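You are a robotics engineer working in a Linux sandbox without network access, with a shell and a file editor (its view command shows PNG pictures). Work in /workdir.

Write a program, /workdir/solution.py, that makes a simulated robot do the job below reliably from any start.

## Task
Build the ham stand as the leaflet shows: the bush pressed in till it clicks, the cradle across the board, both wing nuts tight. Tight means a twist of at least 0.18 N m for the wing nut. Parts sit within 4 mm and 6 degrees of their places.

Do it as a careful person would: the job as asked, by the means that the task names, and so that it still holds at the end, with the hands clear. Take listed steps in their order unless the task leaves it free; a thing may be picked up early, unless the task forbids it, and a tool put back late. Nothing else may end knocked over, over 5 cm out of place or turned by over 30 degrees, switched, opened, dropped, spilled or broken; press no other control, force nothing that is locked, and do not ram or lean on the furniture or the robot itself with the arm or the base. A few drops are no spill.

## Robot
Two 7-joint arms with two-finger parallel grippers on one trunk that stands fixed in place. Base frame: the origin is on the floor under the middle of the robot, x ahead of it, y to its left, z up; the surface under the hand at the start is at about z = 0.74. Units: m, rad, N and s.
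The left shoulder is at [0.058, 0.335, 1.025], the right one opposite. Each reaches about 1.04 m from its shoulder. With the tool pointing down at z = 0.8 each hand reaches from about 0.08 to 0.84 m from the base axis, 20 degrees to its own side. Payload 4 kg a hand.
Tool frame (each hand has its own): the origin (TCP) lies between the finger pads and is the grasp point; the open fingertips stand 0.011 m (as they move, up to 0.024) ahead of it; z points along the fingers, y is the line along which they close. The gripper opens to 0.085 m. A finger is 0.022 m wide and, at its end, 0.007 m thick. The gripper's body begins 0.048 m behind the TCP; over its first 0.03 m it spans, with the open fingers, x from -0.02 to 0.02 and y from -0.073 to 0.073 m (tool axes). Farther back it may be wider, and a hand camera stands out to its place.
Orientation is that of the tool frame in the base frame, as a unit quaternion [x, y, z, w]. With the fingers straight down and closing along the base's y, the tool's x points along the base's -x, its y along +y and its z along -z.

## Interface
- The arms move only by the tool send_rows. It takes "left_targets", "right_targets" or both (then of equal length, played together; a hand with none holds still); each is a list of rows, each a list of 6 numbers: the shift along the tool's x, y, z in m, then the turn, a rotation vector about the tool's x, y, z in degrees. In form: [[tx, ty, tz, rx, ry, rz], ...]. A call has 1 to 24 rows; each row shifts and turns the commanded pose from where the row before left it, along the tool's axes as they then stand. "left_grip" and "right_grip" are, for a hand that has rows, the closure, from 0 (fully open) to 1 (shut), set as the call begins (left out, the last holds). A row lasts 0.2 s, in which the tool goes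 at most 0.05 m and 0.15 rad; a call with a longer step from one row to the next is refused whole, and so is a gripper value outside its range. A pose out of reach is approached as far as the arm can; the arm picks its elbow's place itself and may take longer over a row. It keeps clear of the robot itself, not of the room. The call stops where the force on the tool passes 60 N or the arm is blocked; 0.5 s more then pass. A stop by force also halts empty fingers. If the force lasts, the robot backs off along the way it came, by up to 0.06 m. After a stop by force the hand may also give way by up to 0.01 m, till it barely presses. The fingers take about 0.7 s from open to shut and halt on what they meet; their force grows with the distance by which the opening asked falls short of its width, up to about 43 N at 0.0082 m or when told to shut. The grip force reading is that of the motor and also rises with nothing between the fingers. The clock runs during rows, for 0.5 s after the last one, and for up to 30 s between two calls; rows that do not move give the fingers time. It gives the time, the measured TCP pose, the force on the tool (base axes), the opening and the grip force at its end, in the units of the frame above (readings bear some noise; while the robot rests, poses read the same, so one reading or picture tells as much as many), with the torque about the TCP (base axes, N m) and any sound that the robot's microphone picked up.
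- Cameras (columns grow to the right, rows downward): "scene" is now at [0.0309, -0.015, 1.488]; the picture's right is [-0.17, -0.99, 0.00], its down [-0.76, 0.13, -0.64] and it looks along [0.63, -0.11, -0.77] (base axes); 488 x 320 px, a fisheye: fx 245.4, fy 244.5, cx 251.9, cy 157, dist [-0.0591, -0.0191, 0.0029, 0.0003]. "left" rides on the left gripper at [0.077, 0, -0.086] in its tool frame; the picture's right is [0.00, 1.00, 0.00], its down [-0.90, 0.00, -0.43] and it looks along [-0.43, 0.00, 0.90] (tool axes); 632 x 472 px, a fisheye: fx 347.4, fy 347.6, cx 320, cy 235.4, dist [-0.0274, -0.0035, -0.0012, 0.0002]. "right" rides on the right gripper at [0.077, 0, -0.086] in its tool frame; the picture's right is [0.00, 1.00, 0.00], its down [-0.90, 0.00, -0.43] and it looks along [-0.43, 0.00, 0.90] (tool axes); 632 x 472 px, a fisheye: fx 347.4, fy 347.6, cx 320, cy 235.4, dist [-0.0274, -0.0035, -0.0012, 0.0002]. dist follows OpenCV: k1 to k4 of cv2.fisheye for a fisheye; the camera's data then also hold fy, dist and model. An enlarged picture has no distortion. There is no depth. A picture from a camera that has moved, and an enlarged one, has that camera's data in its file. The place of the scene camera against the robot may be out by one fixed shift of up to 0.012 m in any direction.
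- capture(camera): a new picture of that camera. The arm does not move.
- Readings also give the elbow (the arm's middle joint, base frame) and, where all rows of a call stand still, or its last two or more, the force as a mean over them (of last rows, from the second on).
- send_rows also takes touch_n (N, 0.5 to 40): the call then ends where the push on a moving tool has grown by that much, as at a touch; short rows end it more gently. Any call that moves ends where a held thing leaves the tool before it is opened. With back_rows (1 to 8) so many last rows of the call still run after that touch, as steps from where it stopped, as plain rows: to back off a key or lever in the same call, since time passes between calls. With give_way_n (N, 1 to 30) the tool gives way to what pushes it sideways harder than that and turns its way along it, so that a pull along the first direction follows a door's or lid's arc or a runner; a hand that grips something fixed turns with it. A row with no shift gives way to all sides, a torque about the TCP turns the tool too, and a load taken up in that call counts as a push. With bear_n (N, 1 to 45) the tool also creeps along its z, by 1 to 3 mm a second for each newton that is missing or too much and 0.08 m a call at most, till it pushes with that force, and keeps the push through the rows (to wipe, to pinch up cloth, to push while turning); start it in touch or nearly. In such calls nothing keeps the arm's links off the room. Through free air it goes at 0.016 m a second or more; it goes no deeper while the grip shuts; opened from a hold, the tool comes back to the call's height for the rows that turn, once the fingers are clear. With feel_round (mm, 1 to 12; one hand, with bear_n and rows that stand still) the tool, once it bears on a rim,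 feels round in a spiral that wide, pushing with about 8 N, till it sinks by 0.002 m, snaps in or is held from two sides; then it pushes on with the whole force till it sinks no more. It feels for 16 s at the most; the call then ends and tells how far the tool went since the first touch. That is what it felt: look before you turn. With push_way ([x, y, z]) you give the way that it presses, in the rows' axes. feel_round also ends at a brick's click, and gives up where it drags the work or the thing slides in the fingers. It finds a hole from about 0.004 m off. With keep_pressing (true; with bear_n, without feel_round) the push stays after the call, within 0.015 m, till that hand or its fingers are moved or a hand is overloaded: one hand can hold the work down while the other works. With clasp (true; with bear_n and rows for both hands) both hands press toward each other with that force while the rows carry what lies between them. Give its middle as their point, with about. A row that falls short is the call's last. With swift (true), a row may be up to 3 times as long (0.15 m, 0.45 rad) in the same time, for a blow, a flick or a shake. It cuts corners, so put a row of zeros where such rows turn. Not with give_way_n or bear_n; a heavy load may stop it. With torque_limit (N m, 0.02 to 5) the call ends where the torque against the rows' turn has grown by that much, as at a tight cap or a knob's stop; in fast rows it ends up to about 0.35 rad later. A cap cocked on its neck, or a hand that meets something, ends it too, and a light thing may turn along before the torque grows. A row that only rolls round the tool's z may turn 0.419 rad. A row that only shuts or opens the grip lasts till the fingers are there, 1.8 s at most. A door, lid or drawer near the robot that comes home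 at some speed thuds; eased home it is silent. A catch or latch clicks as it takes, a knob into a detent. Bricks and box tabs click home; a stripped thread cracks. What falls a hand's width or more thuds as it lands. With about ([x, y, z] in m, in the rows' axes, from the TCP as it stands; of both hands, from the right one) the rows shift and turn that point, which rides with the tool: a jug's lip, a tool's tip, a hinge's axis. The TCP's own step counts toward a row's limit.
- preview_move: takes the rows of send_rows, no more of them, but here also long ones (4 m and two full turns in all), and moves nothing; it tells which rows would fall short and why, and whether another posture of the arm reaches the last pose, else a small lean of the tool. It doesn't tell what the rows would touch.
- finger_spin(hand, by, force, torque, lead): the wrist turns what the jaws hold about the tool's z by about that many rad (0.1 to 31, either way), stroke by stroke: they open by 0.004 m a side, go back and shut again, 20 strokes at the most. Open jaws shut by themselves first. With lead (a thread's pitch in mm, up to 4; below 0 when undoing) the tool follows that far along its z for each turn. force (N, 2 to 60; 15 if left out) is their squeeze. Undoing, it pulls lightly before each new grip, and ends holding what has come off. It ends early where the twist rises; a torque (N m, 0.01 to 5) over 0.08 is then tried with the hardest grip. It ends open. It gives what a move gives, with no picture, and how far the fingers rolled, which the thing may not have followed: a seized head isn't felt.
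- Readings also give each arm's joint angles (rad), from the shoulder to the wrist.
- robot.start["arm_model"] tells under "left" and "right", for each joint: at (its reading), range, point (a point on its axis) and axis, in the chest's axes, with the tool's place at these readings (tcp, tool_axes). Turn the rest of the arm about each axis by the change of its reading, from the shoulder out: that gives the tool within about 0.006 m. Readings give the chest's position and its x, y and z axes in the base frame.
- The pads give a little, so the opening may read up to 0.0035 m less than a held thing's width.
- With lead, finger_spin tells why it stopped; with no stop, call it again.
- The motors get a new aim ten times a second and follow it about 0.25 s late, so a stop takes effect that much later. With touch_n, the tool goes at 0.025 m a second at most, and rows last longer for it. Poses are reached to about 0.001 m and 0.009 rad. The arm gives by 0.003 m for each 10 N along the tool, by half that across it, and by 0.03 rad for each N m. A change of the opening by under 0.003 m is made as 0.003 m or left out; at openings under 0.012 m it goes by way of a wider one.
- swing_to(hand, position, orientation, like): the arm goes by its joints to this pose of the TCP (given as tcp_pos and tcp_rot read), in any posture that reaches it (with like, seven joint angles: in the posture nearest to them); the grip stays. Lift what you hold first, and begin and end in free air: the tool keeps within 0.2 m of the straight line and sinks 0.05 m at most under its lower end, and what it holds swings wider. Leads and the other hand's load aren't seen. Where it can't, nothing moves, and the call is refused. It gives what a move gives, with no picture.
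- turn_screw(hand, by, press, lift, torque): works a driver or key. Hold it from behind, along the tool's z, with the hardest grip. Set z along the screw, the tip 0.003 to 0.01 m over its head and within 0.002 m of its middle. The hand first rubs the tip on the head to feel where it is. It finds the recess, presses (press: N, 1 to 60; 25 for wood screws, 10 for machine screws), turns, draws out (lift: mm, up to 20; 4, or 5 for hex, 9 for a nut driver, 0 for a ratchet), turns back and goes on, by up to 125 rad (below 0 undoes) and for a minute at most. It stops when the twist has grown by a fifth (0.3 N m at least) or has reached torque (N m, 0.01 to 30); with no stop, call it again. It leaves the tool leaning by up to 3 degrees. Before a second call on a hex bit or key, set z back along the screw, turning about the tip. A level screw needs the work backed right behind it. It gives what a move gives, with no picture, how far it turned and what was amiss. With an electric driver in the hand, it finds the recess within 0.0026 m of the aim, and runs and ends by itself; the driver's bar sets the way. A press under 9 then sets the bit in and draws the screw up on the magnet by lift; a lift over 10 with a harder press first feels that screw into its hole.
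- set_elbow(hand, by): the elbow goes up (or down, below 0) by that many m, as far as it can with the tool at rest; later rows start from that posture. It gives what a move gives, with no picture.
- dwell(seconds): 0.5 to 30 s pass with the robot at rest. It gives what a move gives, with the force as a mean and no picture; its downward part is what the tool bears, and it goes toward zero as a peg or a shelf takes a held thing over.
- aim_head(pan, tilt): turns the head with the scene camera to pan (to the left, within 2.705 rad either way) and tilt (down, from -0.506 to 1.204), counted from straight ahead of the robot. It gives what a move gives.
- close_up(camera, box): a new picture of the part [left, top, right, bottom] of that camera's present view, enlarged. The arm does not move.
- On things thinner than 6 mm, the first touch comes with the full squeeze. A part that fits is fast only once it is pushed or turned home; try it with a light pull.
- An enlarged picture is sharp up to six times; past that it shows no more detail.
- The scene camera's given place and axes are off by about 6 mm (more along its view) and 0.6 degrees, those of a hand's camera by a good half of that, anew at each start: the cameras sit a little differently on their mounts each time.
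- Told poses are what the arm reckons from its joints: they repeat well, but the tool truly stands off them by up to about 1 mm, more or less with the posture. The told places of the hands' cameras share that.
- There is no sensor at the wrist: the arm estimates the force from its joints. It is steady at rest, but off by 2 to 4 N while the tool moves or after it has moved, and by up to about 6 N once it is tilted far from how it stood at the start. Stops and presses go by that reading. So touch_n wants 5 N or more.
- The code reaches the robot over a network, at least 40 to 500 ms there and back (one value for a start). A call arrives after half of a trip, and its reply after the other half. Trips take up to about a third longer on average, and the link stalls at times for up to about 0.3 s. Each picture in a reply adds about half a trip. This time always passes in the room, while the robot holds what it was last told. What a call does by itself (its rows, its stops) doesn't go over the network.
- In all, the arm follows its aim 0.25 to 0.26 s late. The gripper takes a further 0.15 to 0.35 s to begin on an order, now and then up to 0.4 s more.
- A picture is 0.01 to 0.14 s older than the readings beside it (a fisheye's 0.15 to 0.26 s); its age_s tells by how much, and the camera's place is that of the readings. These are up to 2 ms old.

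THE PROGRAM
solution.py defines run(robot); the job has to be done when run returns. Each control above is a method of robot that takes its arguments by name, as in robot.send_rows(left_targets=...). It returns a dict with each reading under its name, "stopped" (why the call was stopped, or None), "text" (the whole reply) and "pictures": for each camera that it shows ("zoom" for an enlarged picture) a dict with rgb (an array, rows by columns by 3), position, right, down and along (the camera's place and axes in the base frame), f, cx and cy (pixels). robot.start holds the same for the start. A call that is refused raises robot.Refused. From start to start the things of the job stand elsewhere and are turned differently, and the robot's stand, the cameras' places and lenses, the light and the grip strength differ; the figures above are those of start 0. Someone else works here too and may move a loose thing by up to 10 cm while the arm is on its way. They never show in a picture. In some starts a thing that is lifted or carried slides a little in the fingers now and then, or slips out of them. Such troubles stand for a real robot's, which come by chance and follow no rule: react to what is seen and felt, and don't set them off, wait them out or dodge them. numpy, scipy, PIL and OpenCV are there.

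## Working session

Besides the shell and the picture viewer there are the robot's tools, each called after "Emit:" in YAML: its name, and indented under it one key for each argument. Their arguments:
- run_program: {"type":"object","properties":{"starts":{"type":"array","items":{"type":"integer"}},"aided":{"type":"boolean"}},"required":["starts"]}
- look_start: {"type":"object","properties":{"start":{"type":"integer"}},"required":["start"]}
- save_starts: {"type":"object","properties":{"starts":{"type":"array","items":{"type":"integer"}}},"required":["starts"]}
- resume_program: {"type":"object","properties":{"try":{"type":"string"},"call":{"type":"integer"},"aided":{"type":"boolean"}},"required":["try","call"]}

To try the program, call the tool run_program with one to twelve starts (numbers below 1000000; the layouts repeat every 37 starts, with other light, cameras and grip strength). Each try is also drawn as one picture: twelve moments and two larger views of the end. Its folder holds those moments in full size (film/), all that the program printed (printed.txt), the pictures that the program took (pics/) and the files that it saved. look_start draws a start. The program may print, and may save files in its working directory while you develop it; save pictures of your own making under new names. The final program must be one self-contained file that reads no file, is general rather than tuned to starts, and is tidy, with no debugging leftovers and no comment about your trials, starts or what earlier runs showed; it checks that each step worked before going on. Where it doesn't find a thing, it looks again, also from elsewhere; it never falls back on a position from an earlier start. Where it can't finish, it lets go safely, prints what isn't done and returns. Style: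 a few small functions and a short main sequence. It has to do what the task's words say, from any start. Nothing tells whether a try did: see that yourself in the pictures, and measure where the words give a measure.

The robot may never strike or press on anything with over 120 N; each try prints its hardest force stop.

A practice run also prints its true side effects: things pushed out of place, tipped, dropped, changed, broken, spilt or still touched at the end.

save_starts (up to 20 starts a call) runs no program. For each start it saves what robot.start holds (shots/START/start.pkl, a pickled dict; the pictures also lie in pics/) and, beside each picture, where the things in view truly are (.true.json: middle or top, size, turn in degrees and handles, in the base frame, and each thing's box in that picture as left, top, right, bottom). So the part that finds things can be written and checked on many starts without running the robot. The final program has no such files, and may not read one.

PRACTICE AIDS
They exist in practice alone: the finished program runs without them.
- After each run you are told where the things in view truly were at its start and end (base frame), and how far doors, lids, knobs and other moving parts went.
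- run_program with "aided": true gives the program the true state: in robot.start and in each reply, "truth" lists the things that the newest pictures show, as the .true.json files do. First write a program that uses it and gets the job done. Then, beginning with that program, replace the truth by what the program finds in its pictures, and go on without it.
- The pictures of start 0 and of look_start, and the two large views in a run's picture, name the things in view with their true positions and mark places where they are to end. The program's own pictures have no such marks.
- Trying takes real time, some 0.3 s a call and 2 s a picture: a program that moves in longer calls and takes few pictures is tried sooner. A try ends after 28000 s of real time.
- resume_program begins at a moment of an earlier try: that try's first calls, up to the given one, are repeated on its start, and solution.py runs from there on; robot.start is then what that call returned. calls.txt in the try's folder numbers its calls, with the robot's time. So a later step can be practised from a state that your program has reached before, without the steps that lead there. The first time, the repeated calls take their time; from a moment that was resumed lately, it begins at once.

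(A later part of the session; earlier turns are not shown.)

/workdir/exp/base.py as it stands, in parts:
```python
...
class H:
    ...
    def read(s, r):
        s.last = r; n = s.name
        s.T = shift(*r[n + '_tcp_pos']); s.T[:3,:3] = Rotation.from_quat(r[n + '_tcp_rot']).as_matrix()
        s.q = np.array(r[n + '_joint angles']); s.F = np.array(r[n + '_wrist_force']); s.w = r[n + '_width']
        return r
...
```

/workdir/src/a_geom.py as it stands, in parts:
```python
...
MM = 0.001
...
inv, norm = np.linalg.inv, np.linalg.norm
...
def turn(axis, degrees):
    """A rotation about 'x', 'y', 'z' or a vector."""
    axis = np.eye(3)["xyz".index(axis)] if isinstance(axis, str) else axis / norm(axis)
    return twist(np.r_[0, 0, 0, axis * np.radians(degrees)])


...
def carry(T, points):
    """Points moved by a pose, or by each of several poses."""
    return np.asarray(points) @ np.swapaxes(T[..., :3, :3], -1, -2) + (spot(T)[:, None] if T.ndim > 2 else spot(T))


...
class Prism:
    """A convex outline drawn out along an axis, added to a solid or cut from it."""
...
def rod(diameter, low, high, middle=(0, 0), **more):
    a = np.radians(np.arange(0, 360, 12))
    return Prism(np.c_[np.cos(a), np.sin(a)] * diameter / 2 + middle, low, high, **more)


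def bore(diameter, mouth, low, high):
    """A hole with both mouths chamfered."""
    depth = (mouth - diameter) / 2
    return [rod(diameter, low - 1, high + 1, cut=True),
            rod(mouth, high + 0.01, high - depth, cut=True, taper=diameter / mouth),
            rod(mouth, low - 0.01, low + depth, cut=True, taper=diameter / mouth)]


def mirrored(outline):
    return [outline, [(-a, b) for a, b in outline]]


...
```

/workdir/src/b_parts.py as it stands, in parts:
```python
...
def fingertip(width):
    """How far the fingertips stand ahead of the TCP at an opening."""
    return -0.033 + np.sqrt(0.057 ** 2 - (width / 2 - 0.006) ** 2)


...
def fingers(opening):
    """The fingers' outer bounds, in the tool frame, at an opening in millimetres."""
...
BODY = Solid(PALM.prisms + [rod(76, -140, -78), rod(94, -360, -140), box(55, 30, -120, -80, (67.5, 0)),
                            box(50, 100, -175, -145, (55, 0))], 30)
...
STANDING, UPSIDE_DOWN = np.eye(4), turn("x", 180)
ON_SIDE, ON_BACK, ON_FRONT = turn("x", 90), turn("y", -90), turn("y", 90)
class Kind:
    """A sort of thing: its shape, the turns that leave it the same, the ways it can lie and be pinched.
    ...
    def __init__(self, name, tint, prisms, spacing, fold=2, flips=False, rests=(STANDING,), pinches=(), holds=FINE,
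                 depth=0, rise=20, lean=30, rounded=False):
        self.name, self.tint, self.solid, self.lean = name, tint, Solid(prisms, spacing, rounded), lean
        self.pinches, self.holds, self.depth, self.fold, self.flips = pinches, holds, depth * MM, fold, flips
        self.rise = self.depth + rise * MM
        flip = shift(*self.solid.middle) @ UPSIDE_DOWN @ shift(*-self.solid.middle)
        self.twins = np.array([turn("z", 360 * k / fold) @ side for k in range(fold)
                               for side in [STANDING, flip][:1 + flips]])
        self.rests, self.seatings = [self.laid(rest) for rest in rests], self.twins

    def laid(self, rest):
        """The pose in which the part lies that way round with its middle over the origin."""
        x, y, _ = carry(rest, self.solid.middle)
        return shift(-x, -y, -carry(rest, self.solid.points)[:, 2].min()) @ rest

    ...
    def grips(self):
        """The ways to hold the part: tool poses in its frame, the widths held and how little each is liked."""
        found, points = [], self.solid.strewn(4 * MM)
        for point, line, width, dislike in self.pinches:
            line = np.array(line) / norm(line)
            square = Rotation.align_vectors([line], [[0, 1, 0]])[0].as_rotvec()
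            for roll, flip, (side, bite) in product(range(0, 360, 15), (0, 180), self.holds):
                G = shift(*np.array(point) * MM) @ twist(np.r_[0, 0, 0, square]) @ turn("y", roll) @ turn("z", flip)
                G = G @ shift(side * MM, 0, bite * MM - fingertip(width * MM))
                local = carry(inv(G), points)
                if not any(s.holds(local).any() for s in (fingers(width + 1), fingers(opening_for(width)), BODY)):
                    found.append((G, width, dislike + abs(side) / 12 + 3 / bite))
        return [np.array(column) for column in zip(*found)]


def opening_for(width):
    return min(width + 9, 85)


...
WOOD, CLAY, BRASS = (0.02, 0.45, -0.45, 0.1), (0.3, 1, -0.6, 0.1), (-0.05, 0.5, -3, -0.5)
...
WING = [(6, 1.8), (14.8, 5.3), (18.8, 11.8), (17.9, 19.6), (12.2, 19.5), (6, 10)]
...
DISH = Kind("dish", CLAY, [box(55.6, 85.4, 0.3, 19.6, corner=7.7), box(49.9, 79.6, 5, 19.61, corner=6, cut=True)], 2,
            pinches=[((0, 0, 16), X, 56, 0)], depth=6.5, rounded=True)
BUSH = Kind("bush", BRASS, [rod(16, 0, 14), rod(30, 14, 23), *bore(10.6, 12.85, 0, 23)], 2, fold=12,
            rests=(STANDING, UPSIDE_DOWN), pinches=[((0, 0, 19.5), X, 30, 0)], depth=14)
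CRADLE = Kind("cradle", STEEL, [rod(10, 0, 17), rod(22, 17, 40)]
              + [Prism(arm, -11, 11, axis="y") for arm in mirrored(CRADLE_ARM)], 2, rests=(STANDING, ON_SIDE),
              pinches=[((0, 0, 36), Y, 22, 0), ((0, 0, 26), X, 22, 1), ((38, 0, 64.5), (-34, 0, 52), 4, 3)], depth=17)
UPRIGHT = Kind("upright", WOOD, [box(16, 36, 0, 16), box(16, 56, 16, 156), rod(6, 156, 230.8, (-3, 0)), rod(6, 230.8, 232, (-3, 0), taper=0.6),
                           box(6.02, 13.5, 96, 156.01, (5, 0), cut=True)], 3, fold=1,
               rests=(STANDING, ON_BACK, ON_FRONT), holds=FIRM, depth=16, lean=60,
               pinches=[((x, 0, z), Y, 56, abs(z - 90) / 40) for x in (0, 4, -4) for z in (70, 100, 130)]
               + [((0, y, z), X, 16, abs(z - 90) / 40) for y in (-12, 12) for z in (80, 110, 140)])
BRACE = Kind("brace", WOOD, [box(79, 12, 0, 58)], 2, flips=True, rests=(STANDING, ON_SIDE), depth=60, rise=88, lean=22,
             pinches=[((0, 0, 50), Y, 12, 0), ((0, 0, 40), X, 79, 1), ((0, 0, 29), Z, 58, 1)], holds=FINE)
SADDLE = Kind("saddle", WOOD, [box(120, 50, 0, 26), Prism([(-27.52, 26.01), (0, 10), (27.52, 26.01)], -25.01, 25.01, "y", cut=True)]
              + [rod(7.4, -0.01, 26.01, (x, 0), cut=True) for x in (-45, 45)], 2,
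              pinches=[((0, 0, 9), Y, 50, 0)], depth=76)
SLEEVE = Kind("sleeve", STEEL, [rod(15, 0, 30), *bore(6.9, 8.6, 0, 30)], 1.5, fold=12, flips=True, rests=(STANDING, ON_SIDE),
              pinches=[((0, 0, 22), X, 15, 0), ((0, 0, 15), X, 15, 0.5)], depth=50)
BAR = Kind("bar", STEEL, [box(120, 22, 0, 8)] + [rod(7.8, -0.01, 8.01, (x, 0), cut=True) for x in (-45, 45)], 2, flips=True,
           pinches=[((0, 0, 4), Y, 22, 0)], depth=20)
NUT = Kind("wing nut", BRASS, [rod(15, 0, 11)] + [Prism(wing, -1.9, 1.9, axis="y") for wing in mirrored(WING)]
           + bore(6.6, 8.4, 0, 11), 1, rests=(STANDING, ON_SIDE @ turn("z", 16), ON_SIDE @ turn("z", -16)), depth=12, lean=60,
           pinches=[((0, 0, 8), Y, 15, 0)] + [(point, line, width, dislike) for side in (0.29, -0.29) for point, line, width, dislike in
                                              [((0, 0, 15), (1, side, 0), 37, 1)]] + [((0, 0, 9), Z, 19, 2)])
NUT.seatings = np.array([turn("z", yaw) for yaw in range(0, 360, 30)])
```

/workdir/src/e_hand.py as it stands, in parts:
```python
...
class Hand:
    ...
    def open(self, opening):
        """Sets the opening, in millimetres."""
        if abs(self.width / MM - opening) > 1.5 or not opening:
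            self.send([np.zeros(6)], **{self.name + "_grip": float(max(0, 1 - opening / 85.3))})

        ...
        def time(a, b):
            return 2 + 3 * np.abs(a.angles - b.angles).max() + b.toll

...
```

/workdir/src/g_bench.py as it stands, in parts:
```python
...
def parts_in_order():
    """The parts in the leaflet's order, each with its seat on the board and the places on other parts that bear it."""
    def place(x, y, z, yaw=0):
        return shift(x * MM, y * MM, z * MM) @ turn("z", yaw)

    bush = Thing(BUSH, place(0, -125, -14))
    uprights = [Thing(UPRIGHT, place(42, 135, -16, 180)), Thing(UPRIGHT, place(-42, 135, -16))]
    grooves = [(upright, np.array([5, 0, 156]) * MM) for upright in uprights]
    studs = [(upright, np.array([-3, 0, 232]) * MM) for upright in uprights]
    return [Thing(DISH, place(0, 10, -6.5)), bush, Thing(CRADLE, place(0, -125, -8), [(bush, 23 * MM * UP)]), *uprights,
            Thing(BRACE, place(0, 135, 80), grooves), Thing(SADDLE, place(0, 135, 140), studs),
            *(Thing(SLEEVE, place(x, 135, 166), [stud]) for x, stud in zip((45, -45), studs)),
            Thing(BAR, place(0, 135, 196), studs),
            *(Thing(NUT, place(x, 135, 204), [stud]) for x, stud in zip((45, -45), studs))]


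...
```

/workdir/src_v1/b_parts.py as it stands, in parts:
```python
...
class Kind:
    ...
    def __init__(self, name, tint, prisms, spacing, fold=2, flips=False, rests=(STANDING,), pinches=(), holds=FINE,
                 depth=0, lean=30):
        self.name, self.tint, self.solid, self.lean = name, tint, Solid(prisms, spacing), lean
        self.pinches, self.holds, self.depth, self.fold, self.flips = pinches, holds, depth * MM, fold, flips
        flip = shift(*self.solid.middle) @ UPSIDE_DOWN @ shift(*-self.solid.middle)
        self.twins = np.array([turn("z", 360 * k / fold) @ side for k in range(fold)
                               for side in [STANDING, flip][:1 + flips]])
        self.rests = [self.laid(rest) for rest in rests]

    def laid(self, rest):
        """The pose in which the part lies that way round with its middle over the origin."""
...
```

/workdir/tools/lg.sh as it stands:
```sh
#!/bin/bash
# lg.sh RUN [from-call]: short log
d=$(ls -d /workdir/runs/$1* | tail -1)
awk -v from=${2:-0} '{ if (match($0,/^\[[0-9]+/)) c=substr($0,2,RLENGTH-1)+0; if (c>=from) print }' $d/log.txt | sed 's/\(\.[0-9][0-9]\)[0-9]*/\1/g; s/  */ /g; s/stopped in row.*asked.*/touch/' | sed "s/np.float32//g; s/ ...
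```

```bash
cd /workdir; tools/lg.sh 026 0 200
```

```text
[750 1212s] fork 1.47 left 9 [ 0.26 0.85 0. 0.68 0. 1.45 -0.08]
[751 1213s] rest [ 1.88 21.21 -68.55 -0.2 -0.11 129.86] F [ 1.5 1.3 -0.1] Mz -0.05 w 21.2 ff 0.0 None
[752 1214s] rest [ 1.88 21.21 -68.55 -0.2 -0.11 129.86] F [1.5 1.3 0. ] Mz -0.04 w 21.2 ff 0.1 None
[753 1215s] rest [ 1.88 21.21 -68.55 -0.2 -0.11 129.86] F [ 1.5 1.2 -0.1] Mz -0.05 w 21.2 ff 0.1 None
[754 1216s] rest [ 1.88 21.21 -68.55 -0.2 -0.11 129.86] F [1.5 1.2 0. ] Mz -0.03 w 21.2 ff 0.1 None
[755 1219s] rest 3 [ 1.9 21.31 -68.54 -0.2 -0.11 129.86] F [1.4 1.2 0. ] Mz -0.03 w 21.2 ff 0.0 None
[755 1219s] clock: 1219.4
left_tcp_pos: [0.70, 0.13, 1.07]
left_tcp_rot: [-0.34, 0.93, -0.04, 0.06]
left_wrist_force: [1.4, 1.2, 0.0]
left_mean force: [1.46, 1.21, -0.05]
left_moment: [-0.2, 0.08, 0.0]
left_width: 0.02
left_finger_force: 0.0
left_joint angles: [0.20, 0.90, -0.48, 0.39, 0.41, 1.72, 2.05]
left_elbow: [0.38, 0.27, 1.28]
right_tcp_pos: [0.42, -0.43, 1.08]
right_tcp_rot: [0.5, 0.86, -0.00, 0.0]
right_wrist_force: [0.0, 1.0, -2.7]
right_mean force: [-0.17, 0.97, -2.8]
right_moment: [-0.07, 0.03, -0.02]
right_width: 0.04
right_finger_force: 0.0
right_joint angles: [-0.21, 0.15, 0.06, 1.56, -0.00, 1.42, 2.37]
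right_elbow: [0.12, -0.34, 1.44]
chest position: [0.0, -0.00, 1.02]
chest axes: [[1.0, 0.0, 0.0], [0.0, 1.0, 0.0], [0.0, 0.0, 1.0]]
head pan, tilt: [0.00, 0.69]
[758 1229s] in [ 0.24 -0.09 0.06 -0.34 0.03 -83.04] F [0.4 0.6 0.3] Mz -0.04 w 21.2 ff 0.0 None
[760 1237s] turn [ 0.27 0.23 -0.44 -0.02 0.09 119.79] F [ 1.2 0. -0.6] Mz -0.13 w 21.6 ff 0.6 None
[761 1238s] out [ -0.48 0.51 -29. -0.16 -0.04 119.8 ] F [ 0.6 0.8 -0.1] Mz -0.10 w 21.2 ff 0.0 None
[763 1239s] v001 nut wing nut match 0.93 moved [ 0.12 0.41 -0.74] [-0.13 -0.01 1.46] at [720.2 155.2 976.5]
[766 1249s] in [ 0.44 0.63 0.36 0.34 -0.15 -94.06] F [ 0.3 0.7 -0.4] Mz -0.13 w 21.2 ff 0.0 None
[768 1257s] turn [ -0.79 -0.16 0.06 -0.05 -0.32 119.92] F [ 1.3 -0.2 -0.8] Mz -0.11 w 21.6 ff 0.3 None
[769 1258s] out [ -0.75 -0.19 -29.3 -0.04 -0.18 119.91] F [ 1.2 0. -0.2] Mz -0.20 w 21.2 ff 0.0 None
[771 1259s] v002 nut wing nut match 0.94 moved [-0.16 0.03 -0.39] [-0.07 -0.01 0.68] at [720.1 155.2 976.1]
[774 1268s] in [ -0.3 -0.89 -0.37 0.35 0.1 -93.8 ] F [ 1. 0.6 -0.4] Mz -0.05 w 21.2 ff 0.1 None
[776 1277s] turn [ 0.5 0.92 -0.82 0.26 0.23 120.16] F [ 0.2 0.6 -0.5] Mz -0.14 w 21.6 ff 1.1 None
[777 1278s] out [ 0.1 1.1 -31.06 0.26 0.23 120.16] F [ 1.8 0.9 -1.1] Mz -0.15 w 21.2 ff 0.1 None
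[779 1280s] v003 nut wing nut match 0.93 moved [ 0.32 -0.03 -0.65] [-0.12 -0.01 1.63] at [720.4 155.2 975.4]
[782 1289s] in [ 0.18 -0.41 -0.95 -0.53 0.2 -94.16] F [1.3 1.5 0.2] Mz -0.16 w 21.2 ff 0.1 None
[784 1297s] turn [ 0.26 -0.17 0.18 -0.48 -0.28 119.95] F [ 1.5 -1. -0.2] Mz -0.06 w 21.6 ff 0.4 None
[785 1298s] out [ -0.2 0.01 -29.76 -0.6 -0.13 119.94] F [ 1.9 0.3 -0.9] Mz -0.11 w 21.2 ff 0.0 None
[787 1299s] v004 nut wing nut match 0.93 moved [-0.07 0.07 -0.41] [-0.08 -0.02 1.19] at [720.3 155.2 975. ]
[790 1309s] in [ -0.94 -0.07 -0.22 0.35 -0.13 -94.22] F [ 1.7 -0.2 0.5] Mz -0.17 w 21.2 ff 0.1 None
[792 1316s] turn [ 0.64 0.09 -0.98 -0.13 0.39 119.98] F [ 0.8 -0.3 0.8] Mz -0.15 w 21.6 ff 0.5 None
[793 1317s] out [ 0.51 -0.53 -29.97 -0.14 0.25 119.89] F [ 1.6 0.5 -1.2] Mz -0.14 w 21.2 ff 0.1 None
[795 1318s] v005 nut wing nut match 0.91 moved [-0.03 -0.1 -0.62] [-0.1 -0.02 1.66] at [720.3 155.1 974.4]
[798 1328s] in [ -0.69 -0.38 0.71 0.14 0.18 -94.7 ] F [0.5 0.9 0.7] Mz -0.17 w 21.2 ff 0.0 None
[800 1336s] turn [ 0.83 0.53 -0.76 0.26 0.23 120.16] F [ 0.5 1.3 -0.1] Mz -0.15 w 21.2 ff 0.3 None
[801 1337s] out [ 0.59 0.68 -30.77 0.12 0.24 120.15] F [ 1.6 0.7 -1. ] Mz -0.06 w 21.2 ff 0.1 None
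[803 1338s] v006 nut wing nut match 0.94 moved [-0.05 0.17 -0.23] [-0.11 0. 0.62] at [720.3 155.3 974.2]
[806 1348s] in [ 0.22 -0.28 1.13 -0.2 -0.24 -93.84] F [ 1. -0.7 0.1] Mz -0.13 w 21.2 ff 0.0 None
[806 1348s] STATE in
[807 1349s] turn [ -0.58 0.61 -0. 0.13 0.03 -63.43] F [ 0.8 1.8 -0.4] Mz -0.20 w 21.2 ff 0.0 None
[808 1350s] turn [ 0.66 -0.17 -0.93 -0.01 -0.09 -53.97] F [1. 0.8 0.5] Mz -0.18 w 21.6 ff 0.6 None
[809 1351s] turn [ -0.33 0.75 0.55 0.16 0.13 -43.69] F [ 1.1 1.1 -0.4] Mz -0.10 w 21.2 ff 0.6 None
[810 1352s] turn [ 0.2 -0.52 -0.4 -0.3 0.14 -33.88] F [ 2.2 1.1 -0.6] Mz -0.13 w 21.6 ff 0.3 None
[811 1353s] turn [ 0.33 0.12 0.85 -0.12 -0.32 -23.95] F [1.4 0.8 0.4] Mz -0.21 w 21.2 ff 0.3 None
[812 1354s] turn [ -0.33 -0.34 -0.07 0.2 0.2 -13.78] F [ 2.3 -0.3 -0.7] Mz -0.24 w 21.6 ff 0.6 None
[813 1355s] turn [-0.06 -0.15 -0.94 0.08 -0.1 -3.55] F [ 1.7 0.8 -0.4] Mz -0.12 w 21.6 ff 0.7 None
[814 1356s] turn [ 0.44 0.22 0.26 -0.07 0.13 6.14] F [1.4 0.7 1. ] Mz -0.16 w 21.6 ff 0.4 None
[815 1357s] turn [-0.09 0.21 0.37 0.14 -0.06 16.47] F [1.8 0.3 0.3] Mz -0.21 w 21.6 ff 0.5 None
[816 1358s] turn [-0.17 -0.79 0.35 0.07 0.19 26.36] F [1.9 0.9 0.1] Mz -0.21 w 21.6 ff 0.4 None
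[817 1359s] turn [-0.08 0.65 -0.53 -0.26 -0.05 36.06] F [2.3 1.1 0.3] Mz -0.12 w 21.2 ff 0.4 None
[818 1360s] turn [-0.02 -0.59 -0.33 0.07 -0.4 46.38] F [ 1.7 1.4 -1.4] Mz -0.24 w 21.6 ff 1.0 None
[819 1361s] turn [-0.31 0.37 -0.06 0.2 0.28 56.17] F [2.4 0. 0.3] Mz -0.26 w 21.6 ff 1.0 None
[820 1362s] turn [ 0.67 0.6 -0.11 -0.23 -0. 65.98] F [ 1.2 -0.2 0.7] Mz -0.21 w 21.6 ff 0.9 None
[821 1363s] turn [-0.73 -0.2 0.67 -0.17 0.01 76.58] F [2. 0.8 1.1] Mz -0.24 w 21.6 ff 0.3 None
[822 1364s] turn [ 0.05 -0.12 0.39 0.14 -0.11 85.87] F [ 1.6 0.9 -0.1] Mz -0.22 w 21.6 ff 0.7 None
[823 1365s] turn [-0.23 -0.33 -0.67 0.07 0.32 96.39] F [ 1.6 1.4 -0.3] Mz -0.24 w 21.6 ff 0.6 None
[824 1366s] turn [ 0.7 0.19 -0.11 -0. -0.42 106.18] F [0.3 2.3 1.2] Mz -0.11 w 21.6 ff 0.1 None
[825 1367s] turn [ 0.33 0.14 0.24 0.05 -0.02 116.46] F [ 1.9 0.1 -0.3] Mz -0.08 w 21.6 ff 1.4 None
[826 1368s] turn [ -0.55 0.01 -0.21 -0.15 -0.05 119.64] F [ 2.6 0.4 -0.2] Mz -0.07 w 21.6 ff 0.3 None
[827 1369s] out [ -1.02 0.28 -29.94 -0.02 0.25 120.15] F [ 1.4 0.9 -0.7] Mz -0.06 w 21.2 ff 0.1 None
[829 1370s] v007 nut wing nut match 0.93 moved [ 0.16 0.01 -0.6 ] [-0.12 0.01 1.65] at [720.4 155.3 973.6]
[832 1380s] in [ -0.86 -0.23 1.26 0.59 -0.27 -94.3 ] F [1.4 0.4 0.3] Mz -0.07 w 21.2 ff 0.2 None
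[832 1380s] STATE in
[833 1381s] turn [ 0.44 0.33 -0.55 -0.28 0.23 -64.32] F [ 0.9 1.8 -0.1] Mz -0.20 w 21.2 ff 0.1 None
[834 1382s] turn [ -0.22 0.04 -0.56 0.3 -0.08 -54.89] F [ 1. 0.2 -0.2] Mz -0.18 w 21.6 ff 0.9 None
[835 1383s] turn [ -0.2 -0.2 0.35 -0.17 -0.16 -44.45] F [1.2 0.6 1. ] Mz -0.16 w 21.6 ff 0.4 None
[836 1384s] turn [ -0.04 0.08 0.28 0.23 0.12 -34.65] F [ 2.4 -0.4 0.3] Mz -0.11 w 21.6 ff 0.5 None
[837 1385s] turn [ -0.09 0.1 -0.03 -0.2 -0.07 -24.2 ] F [1. 0. 0.8] Mz -0.16 w 21.6 ff 0.8 None
[838 1386s] turn [ 0.31 0.03 -0.07 -0.19 0.14 -14.73] F [ 2.1 -0.4 0.5] Mz -0.09 w 21.6 ff 0.2 None
[839 1387s] turn [ 0.81 -0.15 -0.2 0.05 0.14 -4.36] F [ 1.7 0.4 -0.2] Mz -0.12 w 21.6 ff 0.8 None
[840 1388s] turn [-1.04 0.73 0.84 0.3 -0.24 5.36] F [2.3 0.4 0. ] Mz -0.20 w 21.2 ff 0.6 None
[841 1389s] turn [ 0.95 -0.87 -0.59 -0.23 -0.03 15.24] F [ 0.3 -1.7 -1. ] Mz -0.22 w 21.6 ff 0.4 None
[842 1390s] turn [ 0.04 0.28 -0.01 0.12 0.41 26. ] F [2.2 0. 0.1] Mz -0.15 w 21.2 ff 0.5 None
[843 1391s] turn [ 0.13 0.77 0.01 0.12 -0.33 35.43] F [1.4 0.4 0. ] Mz -0.25 w 21.6 ff 1.0 None
[844 1392s] turn [-0.37 -0.87 0.01 -0.27 0.07 45.16] F [ 1.2 -0.9 0.5] Mz -0.27 w 21.6 ff 1.1 None
[845 1393s] turn [ 0.37 0.62 0.25 -0.01 0.16 55.59] F [ 2.2 -0.1 0.3] Mz -0.22 w 21.6 ff 0.5 None
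[846 1394s] turn [-0.66 0.3 -0.12 -0.07 -0.14 65.49] F [ 1.5 0. -1.2] Mz -0.12 w 21.6 ff 1.1 None
[847 1395s] turn [ 0.57 -0.12 0.07 0.41 -0.08 75.39] F [ 0.1 0.2 -0.4] Mz -0.24 w 21.6 ff 0.3 None
[848 1396s] turn [-0.52 -0.83 -0.32 -0.32 0.04 85.35] F [ 2. 1. -0.9] Mz -0.24 w 21.6 ff 0.9 None
[849 1397s] turn [ 0.21 0.65 0.02 0.23 0.13 95.74] F [1.3 0.9 0.4] Mz -0.22 w 21.6 ff 0.2 None
[850 1398s] turn [ -0.49 -0.49 1.21 0.06 -0.21 105.41] F [ 2.2 -0.3 1.5] Mz -0.24 w 21.2 ff 0.1 None
[851 1399s] turn [ 0.05 -0.21 -0.62 -0.18 -0.05 115.68] F [ 1.4 0.5 -0.5] Mz -0.19 w 21.2 ff 0.1 None
[852 1400s] turn [ 0.2 0.24 0.22 -0.01 -0.06 119.65] F [1.8 1.1 0.1] Mz -0.15 w 21.6 ff 1.0 None
[853 1401s] out [ 0.23 -0.06 -30.06 -0.01 -0.06 119.65] F [0.9 0.7 0.2] Mz -0.17 w 21.2 ff 0.1 None
[855 1402s] v008 nut wing nut match 0.94 moved [-0.02 -0.05 -0.5 ] [-0.08 -0.01 1.18] at [720.4 155.2 973.1]
[858 1413s] in [ 0.31 -0.8 -0.99 -0.31 -0.32 -94.34] F [ 0.8 -0.2 0. ] Mz -0.13 w 21.2 ff 0.1 None
[858 1413s] STATE in
[859 1414s] turn [ -0.22 -0.87 0.34 0.06 -0.04 -64.31] F [ 1.1 -0.1 -0.2] Mz -0.20 w 21.2 ff 0.0 None
[860 1415s] turn [ -0.14 0.55 0.17 0.28 0.25 -54.15] F [ 0.7 -1.6 -0.8] Mz -0.23 w 21.6 ff 1.0 None
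[861 1416s] turn [ -0.23 0.28 -0.25 -0.41 -0.03 -44.21] F [ 2.4 -0.8 0.5] Mz -0.15 w 21.6 ff 0.3 None
[862 1417s] turn [ 1.22 0.23 -0.33 -0.05 -0.1 -34.32] F [ 0.7 0.8 -0.2] Mz -0.09 w 21.6 ff 0.8 None
[863 1418s] turn [ 0.05 -0.51 0.39 0.41 -0. -24.49] F [2. 0. 0.6] Mz -0.06 w 21.6 ff 0.9 None
[864 1419s] turn [ 0.05 0. 0.29 -0.24 -0.09 -14.39] F [ 2.7 0.7 -0.7] Mz -0.08 w 21.6 ff 0.5 None
[865 1420s] turn [-0.82 0.67 0.06 0.13 0.01 -4.01] F [ 1.4 0.9 -0.1] Mz -0.16 w 21.6 ff 1.0 None
[866 1421s] turn [ 1.01 0.05 0.14 -0.12 0.14 5.32] F [ 0.8 1.1 -0.8] Mz -0.27 w 21.6 ff 0.2 None
[867 1422s] turn [-0.41 -0.2 -0.29 0.09 0.29 15.99] F [ 2. 0.2 -0.8] Mz -0.22 w 21.6 ff 0.2 None
[868 1423s] turn [-0.31 -0.41 -0.48 -0.01 -0.04 25.63] F [1.4 0.4 0.5] Mz -0.19 w 21.6 ff 0.5 None
[869 1424s] turn [ 0.11 0.23 -0.5 0.09 -0.44 35.69] F [ 1.2 -0.1 -0.2] Mz -0.11 w 21.2 ff 0.1 None
[870 1425s] turn [ 0.05 -0.73 0.79 -0.14 0.43 45.48] F [ 2. 0.8 -0.6] Mz -0.14 w 21.6 ff 0.3 None
[871 1426s] turn [ 0.55 0.45 -0.43 0.16 -0.32 56.03] F [ 1.5 0.4 -1. ] Mz -0.08 w 21.2 ff 1.2 None
[872 1427s] turn [-0.68 0.22 0.59 -0.18 -0.02 65.41] F [ 1.9 0.4 -1. ] Mz -0.17 w 21.6 ff 0.6 None
[873 1428s] turn [-0. 0.15 -0.52 0.26 0.07 75.87] F [ 1.7 -1.1 -1.1] Mz -0.25 w 21.6 ff 0.2 None
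[874 1430s] turn [-0.35 -0.78 1.33 -0.35 0.06 85.83] F [2. 0. 1.2] Mz -0.28 w 21.2 ff 0.4 None
[875 1431s] turn [ 0.16 -0.01 0.21 0.09 0.01 95.74] F [ 0.6 0.9 -0.2] Mz -0.19 w 21.2 ff 0.4 None
[876 1432s] turn [ 0.32 1.09 -0.16 0.11 0.19 105.33] F [ 0.9 2.3 -1.1] Mz -0.17 w 22.0 ff 1.5 None
[877 1434s] turn [ 0.52 -0.74 -0.96 -0.33 -0.02 115.93] F [ 1. 0.2 -0.6] Mz -0.25 w 22.4 ff 1.5 None
[878 1436s] turn [ -0.77 -0.71 1.47 -0.04 -0.02 120.16] F [1.1 1.6 1.1] Mz -0.19 w 23.2 ff 0.0 None
[879 1437s] out [ -0.41 -0.11 -29.95 0.09 -0.03 120.17] F [0.7 1.2 0.3] Mz -0.21 w 20.0 ff 0.1 None
[881 1438s] v009 nut wing nut match 0.94 moved [ 0.4 0.04 -0.87] [-0.13 -0. -3.69] at [720.8 155.2 972.2]
[884 1448s] in [ 0.68 -0.84 -1.31 0.02 0.2 -89.57] F [ 1.9 -0.1 1.1] Mz -0.19 w 20.0 ff 0.0 None
[884 1448s] STATE in
[885 1450s] turn [ -0.13 -0.27 0.6 0.31 -0.23 -59.06] F [2.9 0.2 0. ] Mz -0.21 w 20.4 ff 0.8 None
[886 1451s] turn [ 0.36 0.5 -0.33 0.07 -0.07 -49.63] F [ 3.8 1.1 -0.6] Mz -0.31 w 22.4 ff 5.6 None
[887 1452s] turn [ 0.04 0.19 -1.29 -0.26 -0.12 -39.66] F [3. 0.8 0.8] Mz -0.44 w 20.4 ff 11.1 None
[888 1454s] STOP send_rows stopped in row 2 (left hand): the held thing left the tool; the commanded pose is now the measured one
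[888 1454s] turn [ 0.71 -1.13 0.82 0.45 0.38 -29.35] F [0.9 0.7 0.4] Mz -0.09 w 23.2 ff 0.0 stopped in row 2 (left hand): the held thing left the tool; the commanded pose is now the measured one
[889 1455s] turn [ 0.77 -1.1 -0.18 0.3 -0.11 -20.11] F [ 3.5 -0.4 -1.2] Mz -0.77 w 22.4 ff 13.1 None
[890 1457s] turn [-0.04 -0.33 -0.71 -0.13 0.13 -9.43] F [3.7 1.3 0.9] Mz -0.74 w 23.6 ff 18.0 None
[891 1458s] turn [ 0.44 0.6 -0.72 0.11 -0.62 0.02] F [3.3 1. 2.3] Mz -1.08 w 23.6 ff 18.5 None
[891 1458s] Traceback (most recent call last):
 File "solution.py", line 1601, in run
 if mz(hand) < -0.9 or hand.heard: raise Trouble('enough')
 ^^^^^^^^^^^^^^^^^^^^^^^
<run_path>.Trouble: enough
```

```bash
cd /workdir; cp -r src src_v2
python3 - <<'EOF'
import re
def sub(path, a, b, n=1):
    s = open(path).read(); assert s.count(a) >= 1, (path, a); open(path, 'w').write(s.replace(a, b) if n == 0 else s.replace(a, b, n))
p = 'src/b_parts.py'
sub(p, '''                 depth=0, rise=20, lean=30, rounded=False):''', '''                 depth=0, rise=20, lean=30, rounded=False, threaded=False):''')
sub(p, '''        self.rests, self.seatings = [self.laid(rest) for rest in rests], self.twins
''', '''        self.rests = [self.laid(rest) for rest in rests]
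        self.seatings = np.array([turn("z", yaw) for yaw in range(0, 360, 30)]) if threaded else self.twins
''')
sub(p, '''                local = carry(inv(G), points)
                if not any(s.holds(local).any() for s in (fingers(width + 1), fingers(opening_for(width)), BODY)):
''', '''                local = carry(inv(G), points)
                held = local[(np.abs(local[:, 0]) < 9.5 * MM) & (local[:, 2] < fingertip(width * MM) - 1.5 * MM), 1] / MM
                if min(held.max(initial=0), -held.min(initial=0)) > width / 2 - 1.2 and not any(
                        shape.holds(local).any() for shape in (fingers(width + 1), fingers(opening_for(width)), BODY)):
''')
s = open(p).read()
s = s[:s.index('NUT = Kind(')] + '''NUT = Kind("wing nut", BRASS, [rod(15, 0, 11)] + [Prism(wing, -1.9, 1.9, axis="y") for wing in mirrored(WING)]
           + bore(6.6, 8.4, 0, 11), 1, rests=(STANDING, ON_SIDE @ turn("z", 17), ON_SIDE @ turn("z", -17)),
           pinches=[((0, 0, 8), Y, 15, 0), ((0, 0, 15), (1, 0.3, 0), 37, 1), ((0, 0, 15), (1, -0.3, 0), 37, 1), ((0, 0, 9), Z, 19, 2)],
           holds=list(product((-7, 0, 7), (1.5, 3, 4.5, 6.2, 9))), depth=6.2, rise=26, lean=60, threaded=True)
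'''
s = s.replace("((0, 0, 15), X, 15, 0.5)], depth=50)", "((0, 0, 15), X, 15, 0.5), ((0, 0, 15), Z, 30, 2)], depth=50)")
open(p, 'w').write(s)
sub('src/g_bench.py', 'place(x, 135, 204), [stud]', 'place(x, 135, 209.8), [stud]')
EOF
cat > /tmp/t.py <<'EOF'
exec(open('/workdir/tools/geo.py').read())
import time
for k in (DISH,BUSH,CRADLE,UPRIGHT,BRACE,SADDLE,SLEEVE,BAR,NUT):
    t=time.time(); G,w,d = k.grips; print(k.name, dict(zip(*np.unique(w, return_counts=True))), round(time.time()-t,1))
EOF
python3 /tmp/t.py; head -20 tools/geo.py; cat tools/truth.py
```

```text
dish {np.int64(56): np.int64(288)} 0.4
bush {np.int64(30): np.int64(576)} 0.4
cradle {np.int64(4): np.int64(450), np.int64(22): np.int64(736)} 1.1
upright {np.int64(16): np.int64(314), np.int64(56): np.int64(409)} 1.7
brace {np.int64(12): np.int64(552), np.int64(58): np.int64(320), np.int64(79): np.int64(452)} 1.0
saddle {np.int64(50): np.int64(256)} 0.5
sleeve {np.int64(15): np.int64(1152), np.int64(30): np.int64(576)} 1.3
bar {np.int64(22): np.int64(352)} 0.3
wing nut {np.int64(15): np.int64(720), np.int64(37): np.int64(984)} 1.2
import sys, time, pickle, glob; sys.path.insert(0,'/workdir/tools')
from common import loadpic, save, load
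for _f in sorted(glob.glob('/workdir/src/[a-y]_*.py')): exec(compile(open(_f).read(),_f,'exec'))
np.set_printoptions(suppress=True,linewidth=160,precision=3)
def camera_pose(picture):
    T = shift(*picture["position"]); u, _, v = np.linalg.svd(np.array([picture[k] for k in ("right", "down", "along")]).T); T[:3, :3] = u @ v
    return T
def overlay(view, solid, T, im=None, k=1):
    im=view.rgb.copy() if im is None else im
    e=Edges(view,solid,T); f=e.found(T)
    for p,g in zip(e.origin,f):
        cv2.circle(im,(int(p[0]*16),int(p[1]*16)),16*k,(0,255,0) if g>.6 else (255,0,0),-1,cv2.LINE_AA,4)
    return im
def sheet(path,ims,cols=3,scale=1):
    h=max(i.shape[0] for i in ims); w=max(i.shape[1] for i in ims)
    M=np.zeros((h*((len(ims)+cols-1)//cols),w*cols,3),np.uint8)
    for k,i in enumerate(ims): M[k//cols*h:k//cols*h+i.shape[0],k%cols*w:k%cols*w+i.shape[1]]=i
    save(path,cv2.resize(M,None,fx=scale,fy=scale,interpolation=cv2.INTER_AREA))
def six(T): 
    u=untwist(T); return np.round(np.r_[u[:3]*1000,np.degrees(u[3:])],2)
def truth_things(ts):
    """dev: poses from truth entries"""
    out=[]
    for t in ts:
        n=t['name']; c=np.array(t['centre']); R=turn('z',t['yaw']); lo,hi=t['foot_top_z']; tilt=t['tilt']
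        def mid(kind,R): return shift(*c)@R@shift(*-kind.solid.middle)
        if n=='ham stand board': out.append((BOARD,shift(c[0],c[1],0.767)@turn('z',t['yaw']+90)))
        elif 'tray' in n: out.append((TRAY,shift(c[0],c[1],0.74)@turn('z',t['yaw']+90)))
        elif n=='upright': out.append((UPRIGHT,mid(UPRIGHT,turn('z',t['yaw']-90)@ON_BACK)))
        elif n=='spacer sleeve': out.append((SLEEVE,mid(SLEEVE,R)))
        elif n=='brace panel': out.append((BRACE,mid(BRACE,turn('z',90)@ON_SIDE)))
        elif n=='hoof saddle': out.append((SADDLE,mid(SADDLE,turn('z',t['yaw']+90))))
        elif n=='clamp bar': out.append((BAR,mid(BAR,turn('z',t['yaw']+90))))
        elif n=='hip cradle': out.append((CRADLE,mid(CRADLE,turn('z',t['yaw']+90)@(ON_SIDE if tilt>45 else STANDING))))
        elif n=='drip dish': out.append((DISH,mid(DISH,turn('z',t['yaw']+90))))
        elif n=='swivel bush': out.append((BUSH,mid(BUSH,R)))
        elif n=='wing nut': out.append((NUT,mid(NUT,R@(ON_SIDE if tilt>45 else STANDING))))
    return out
```

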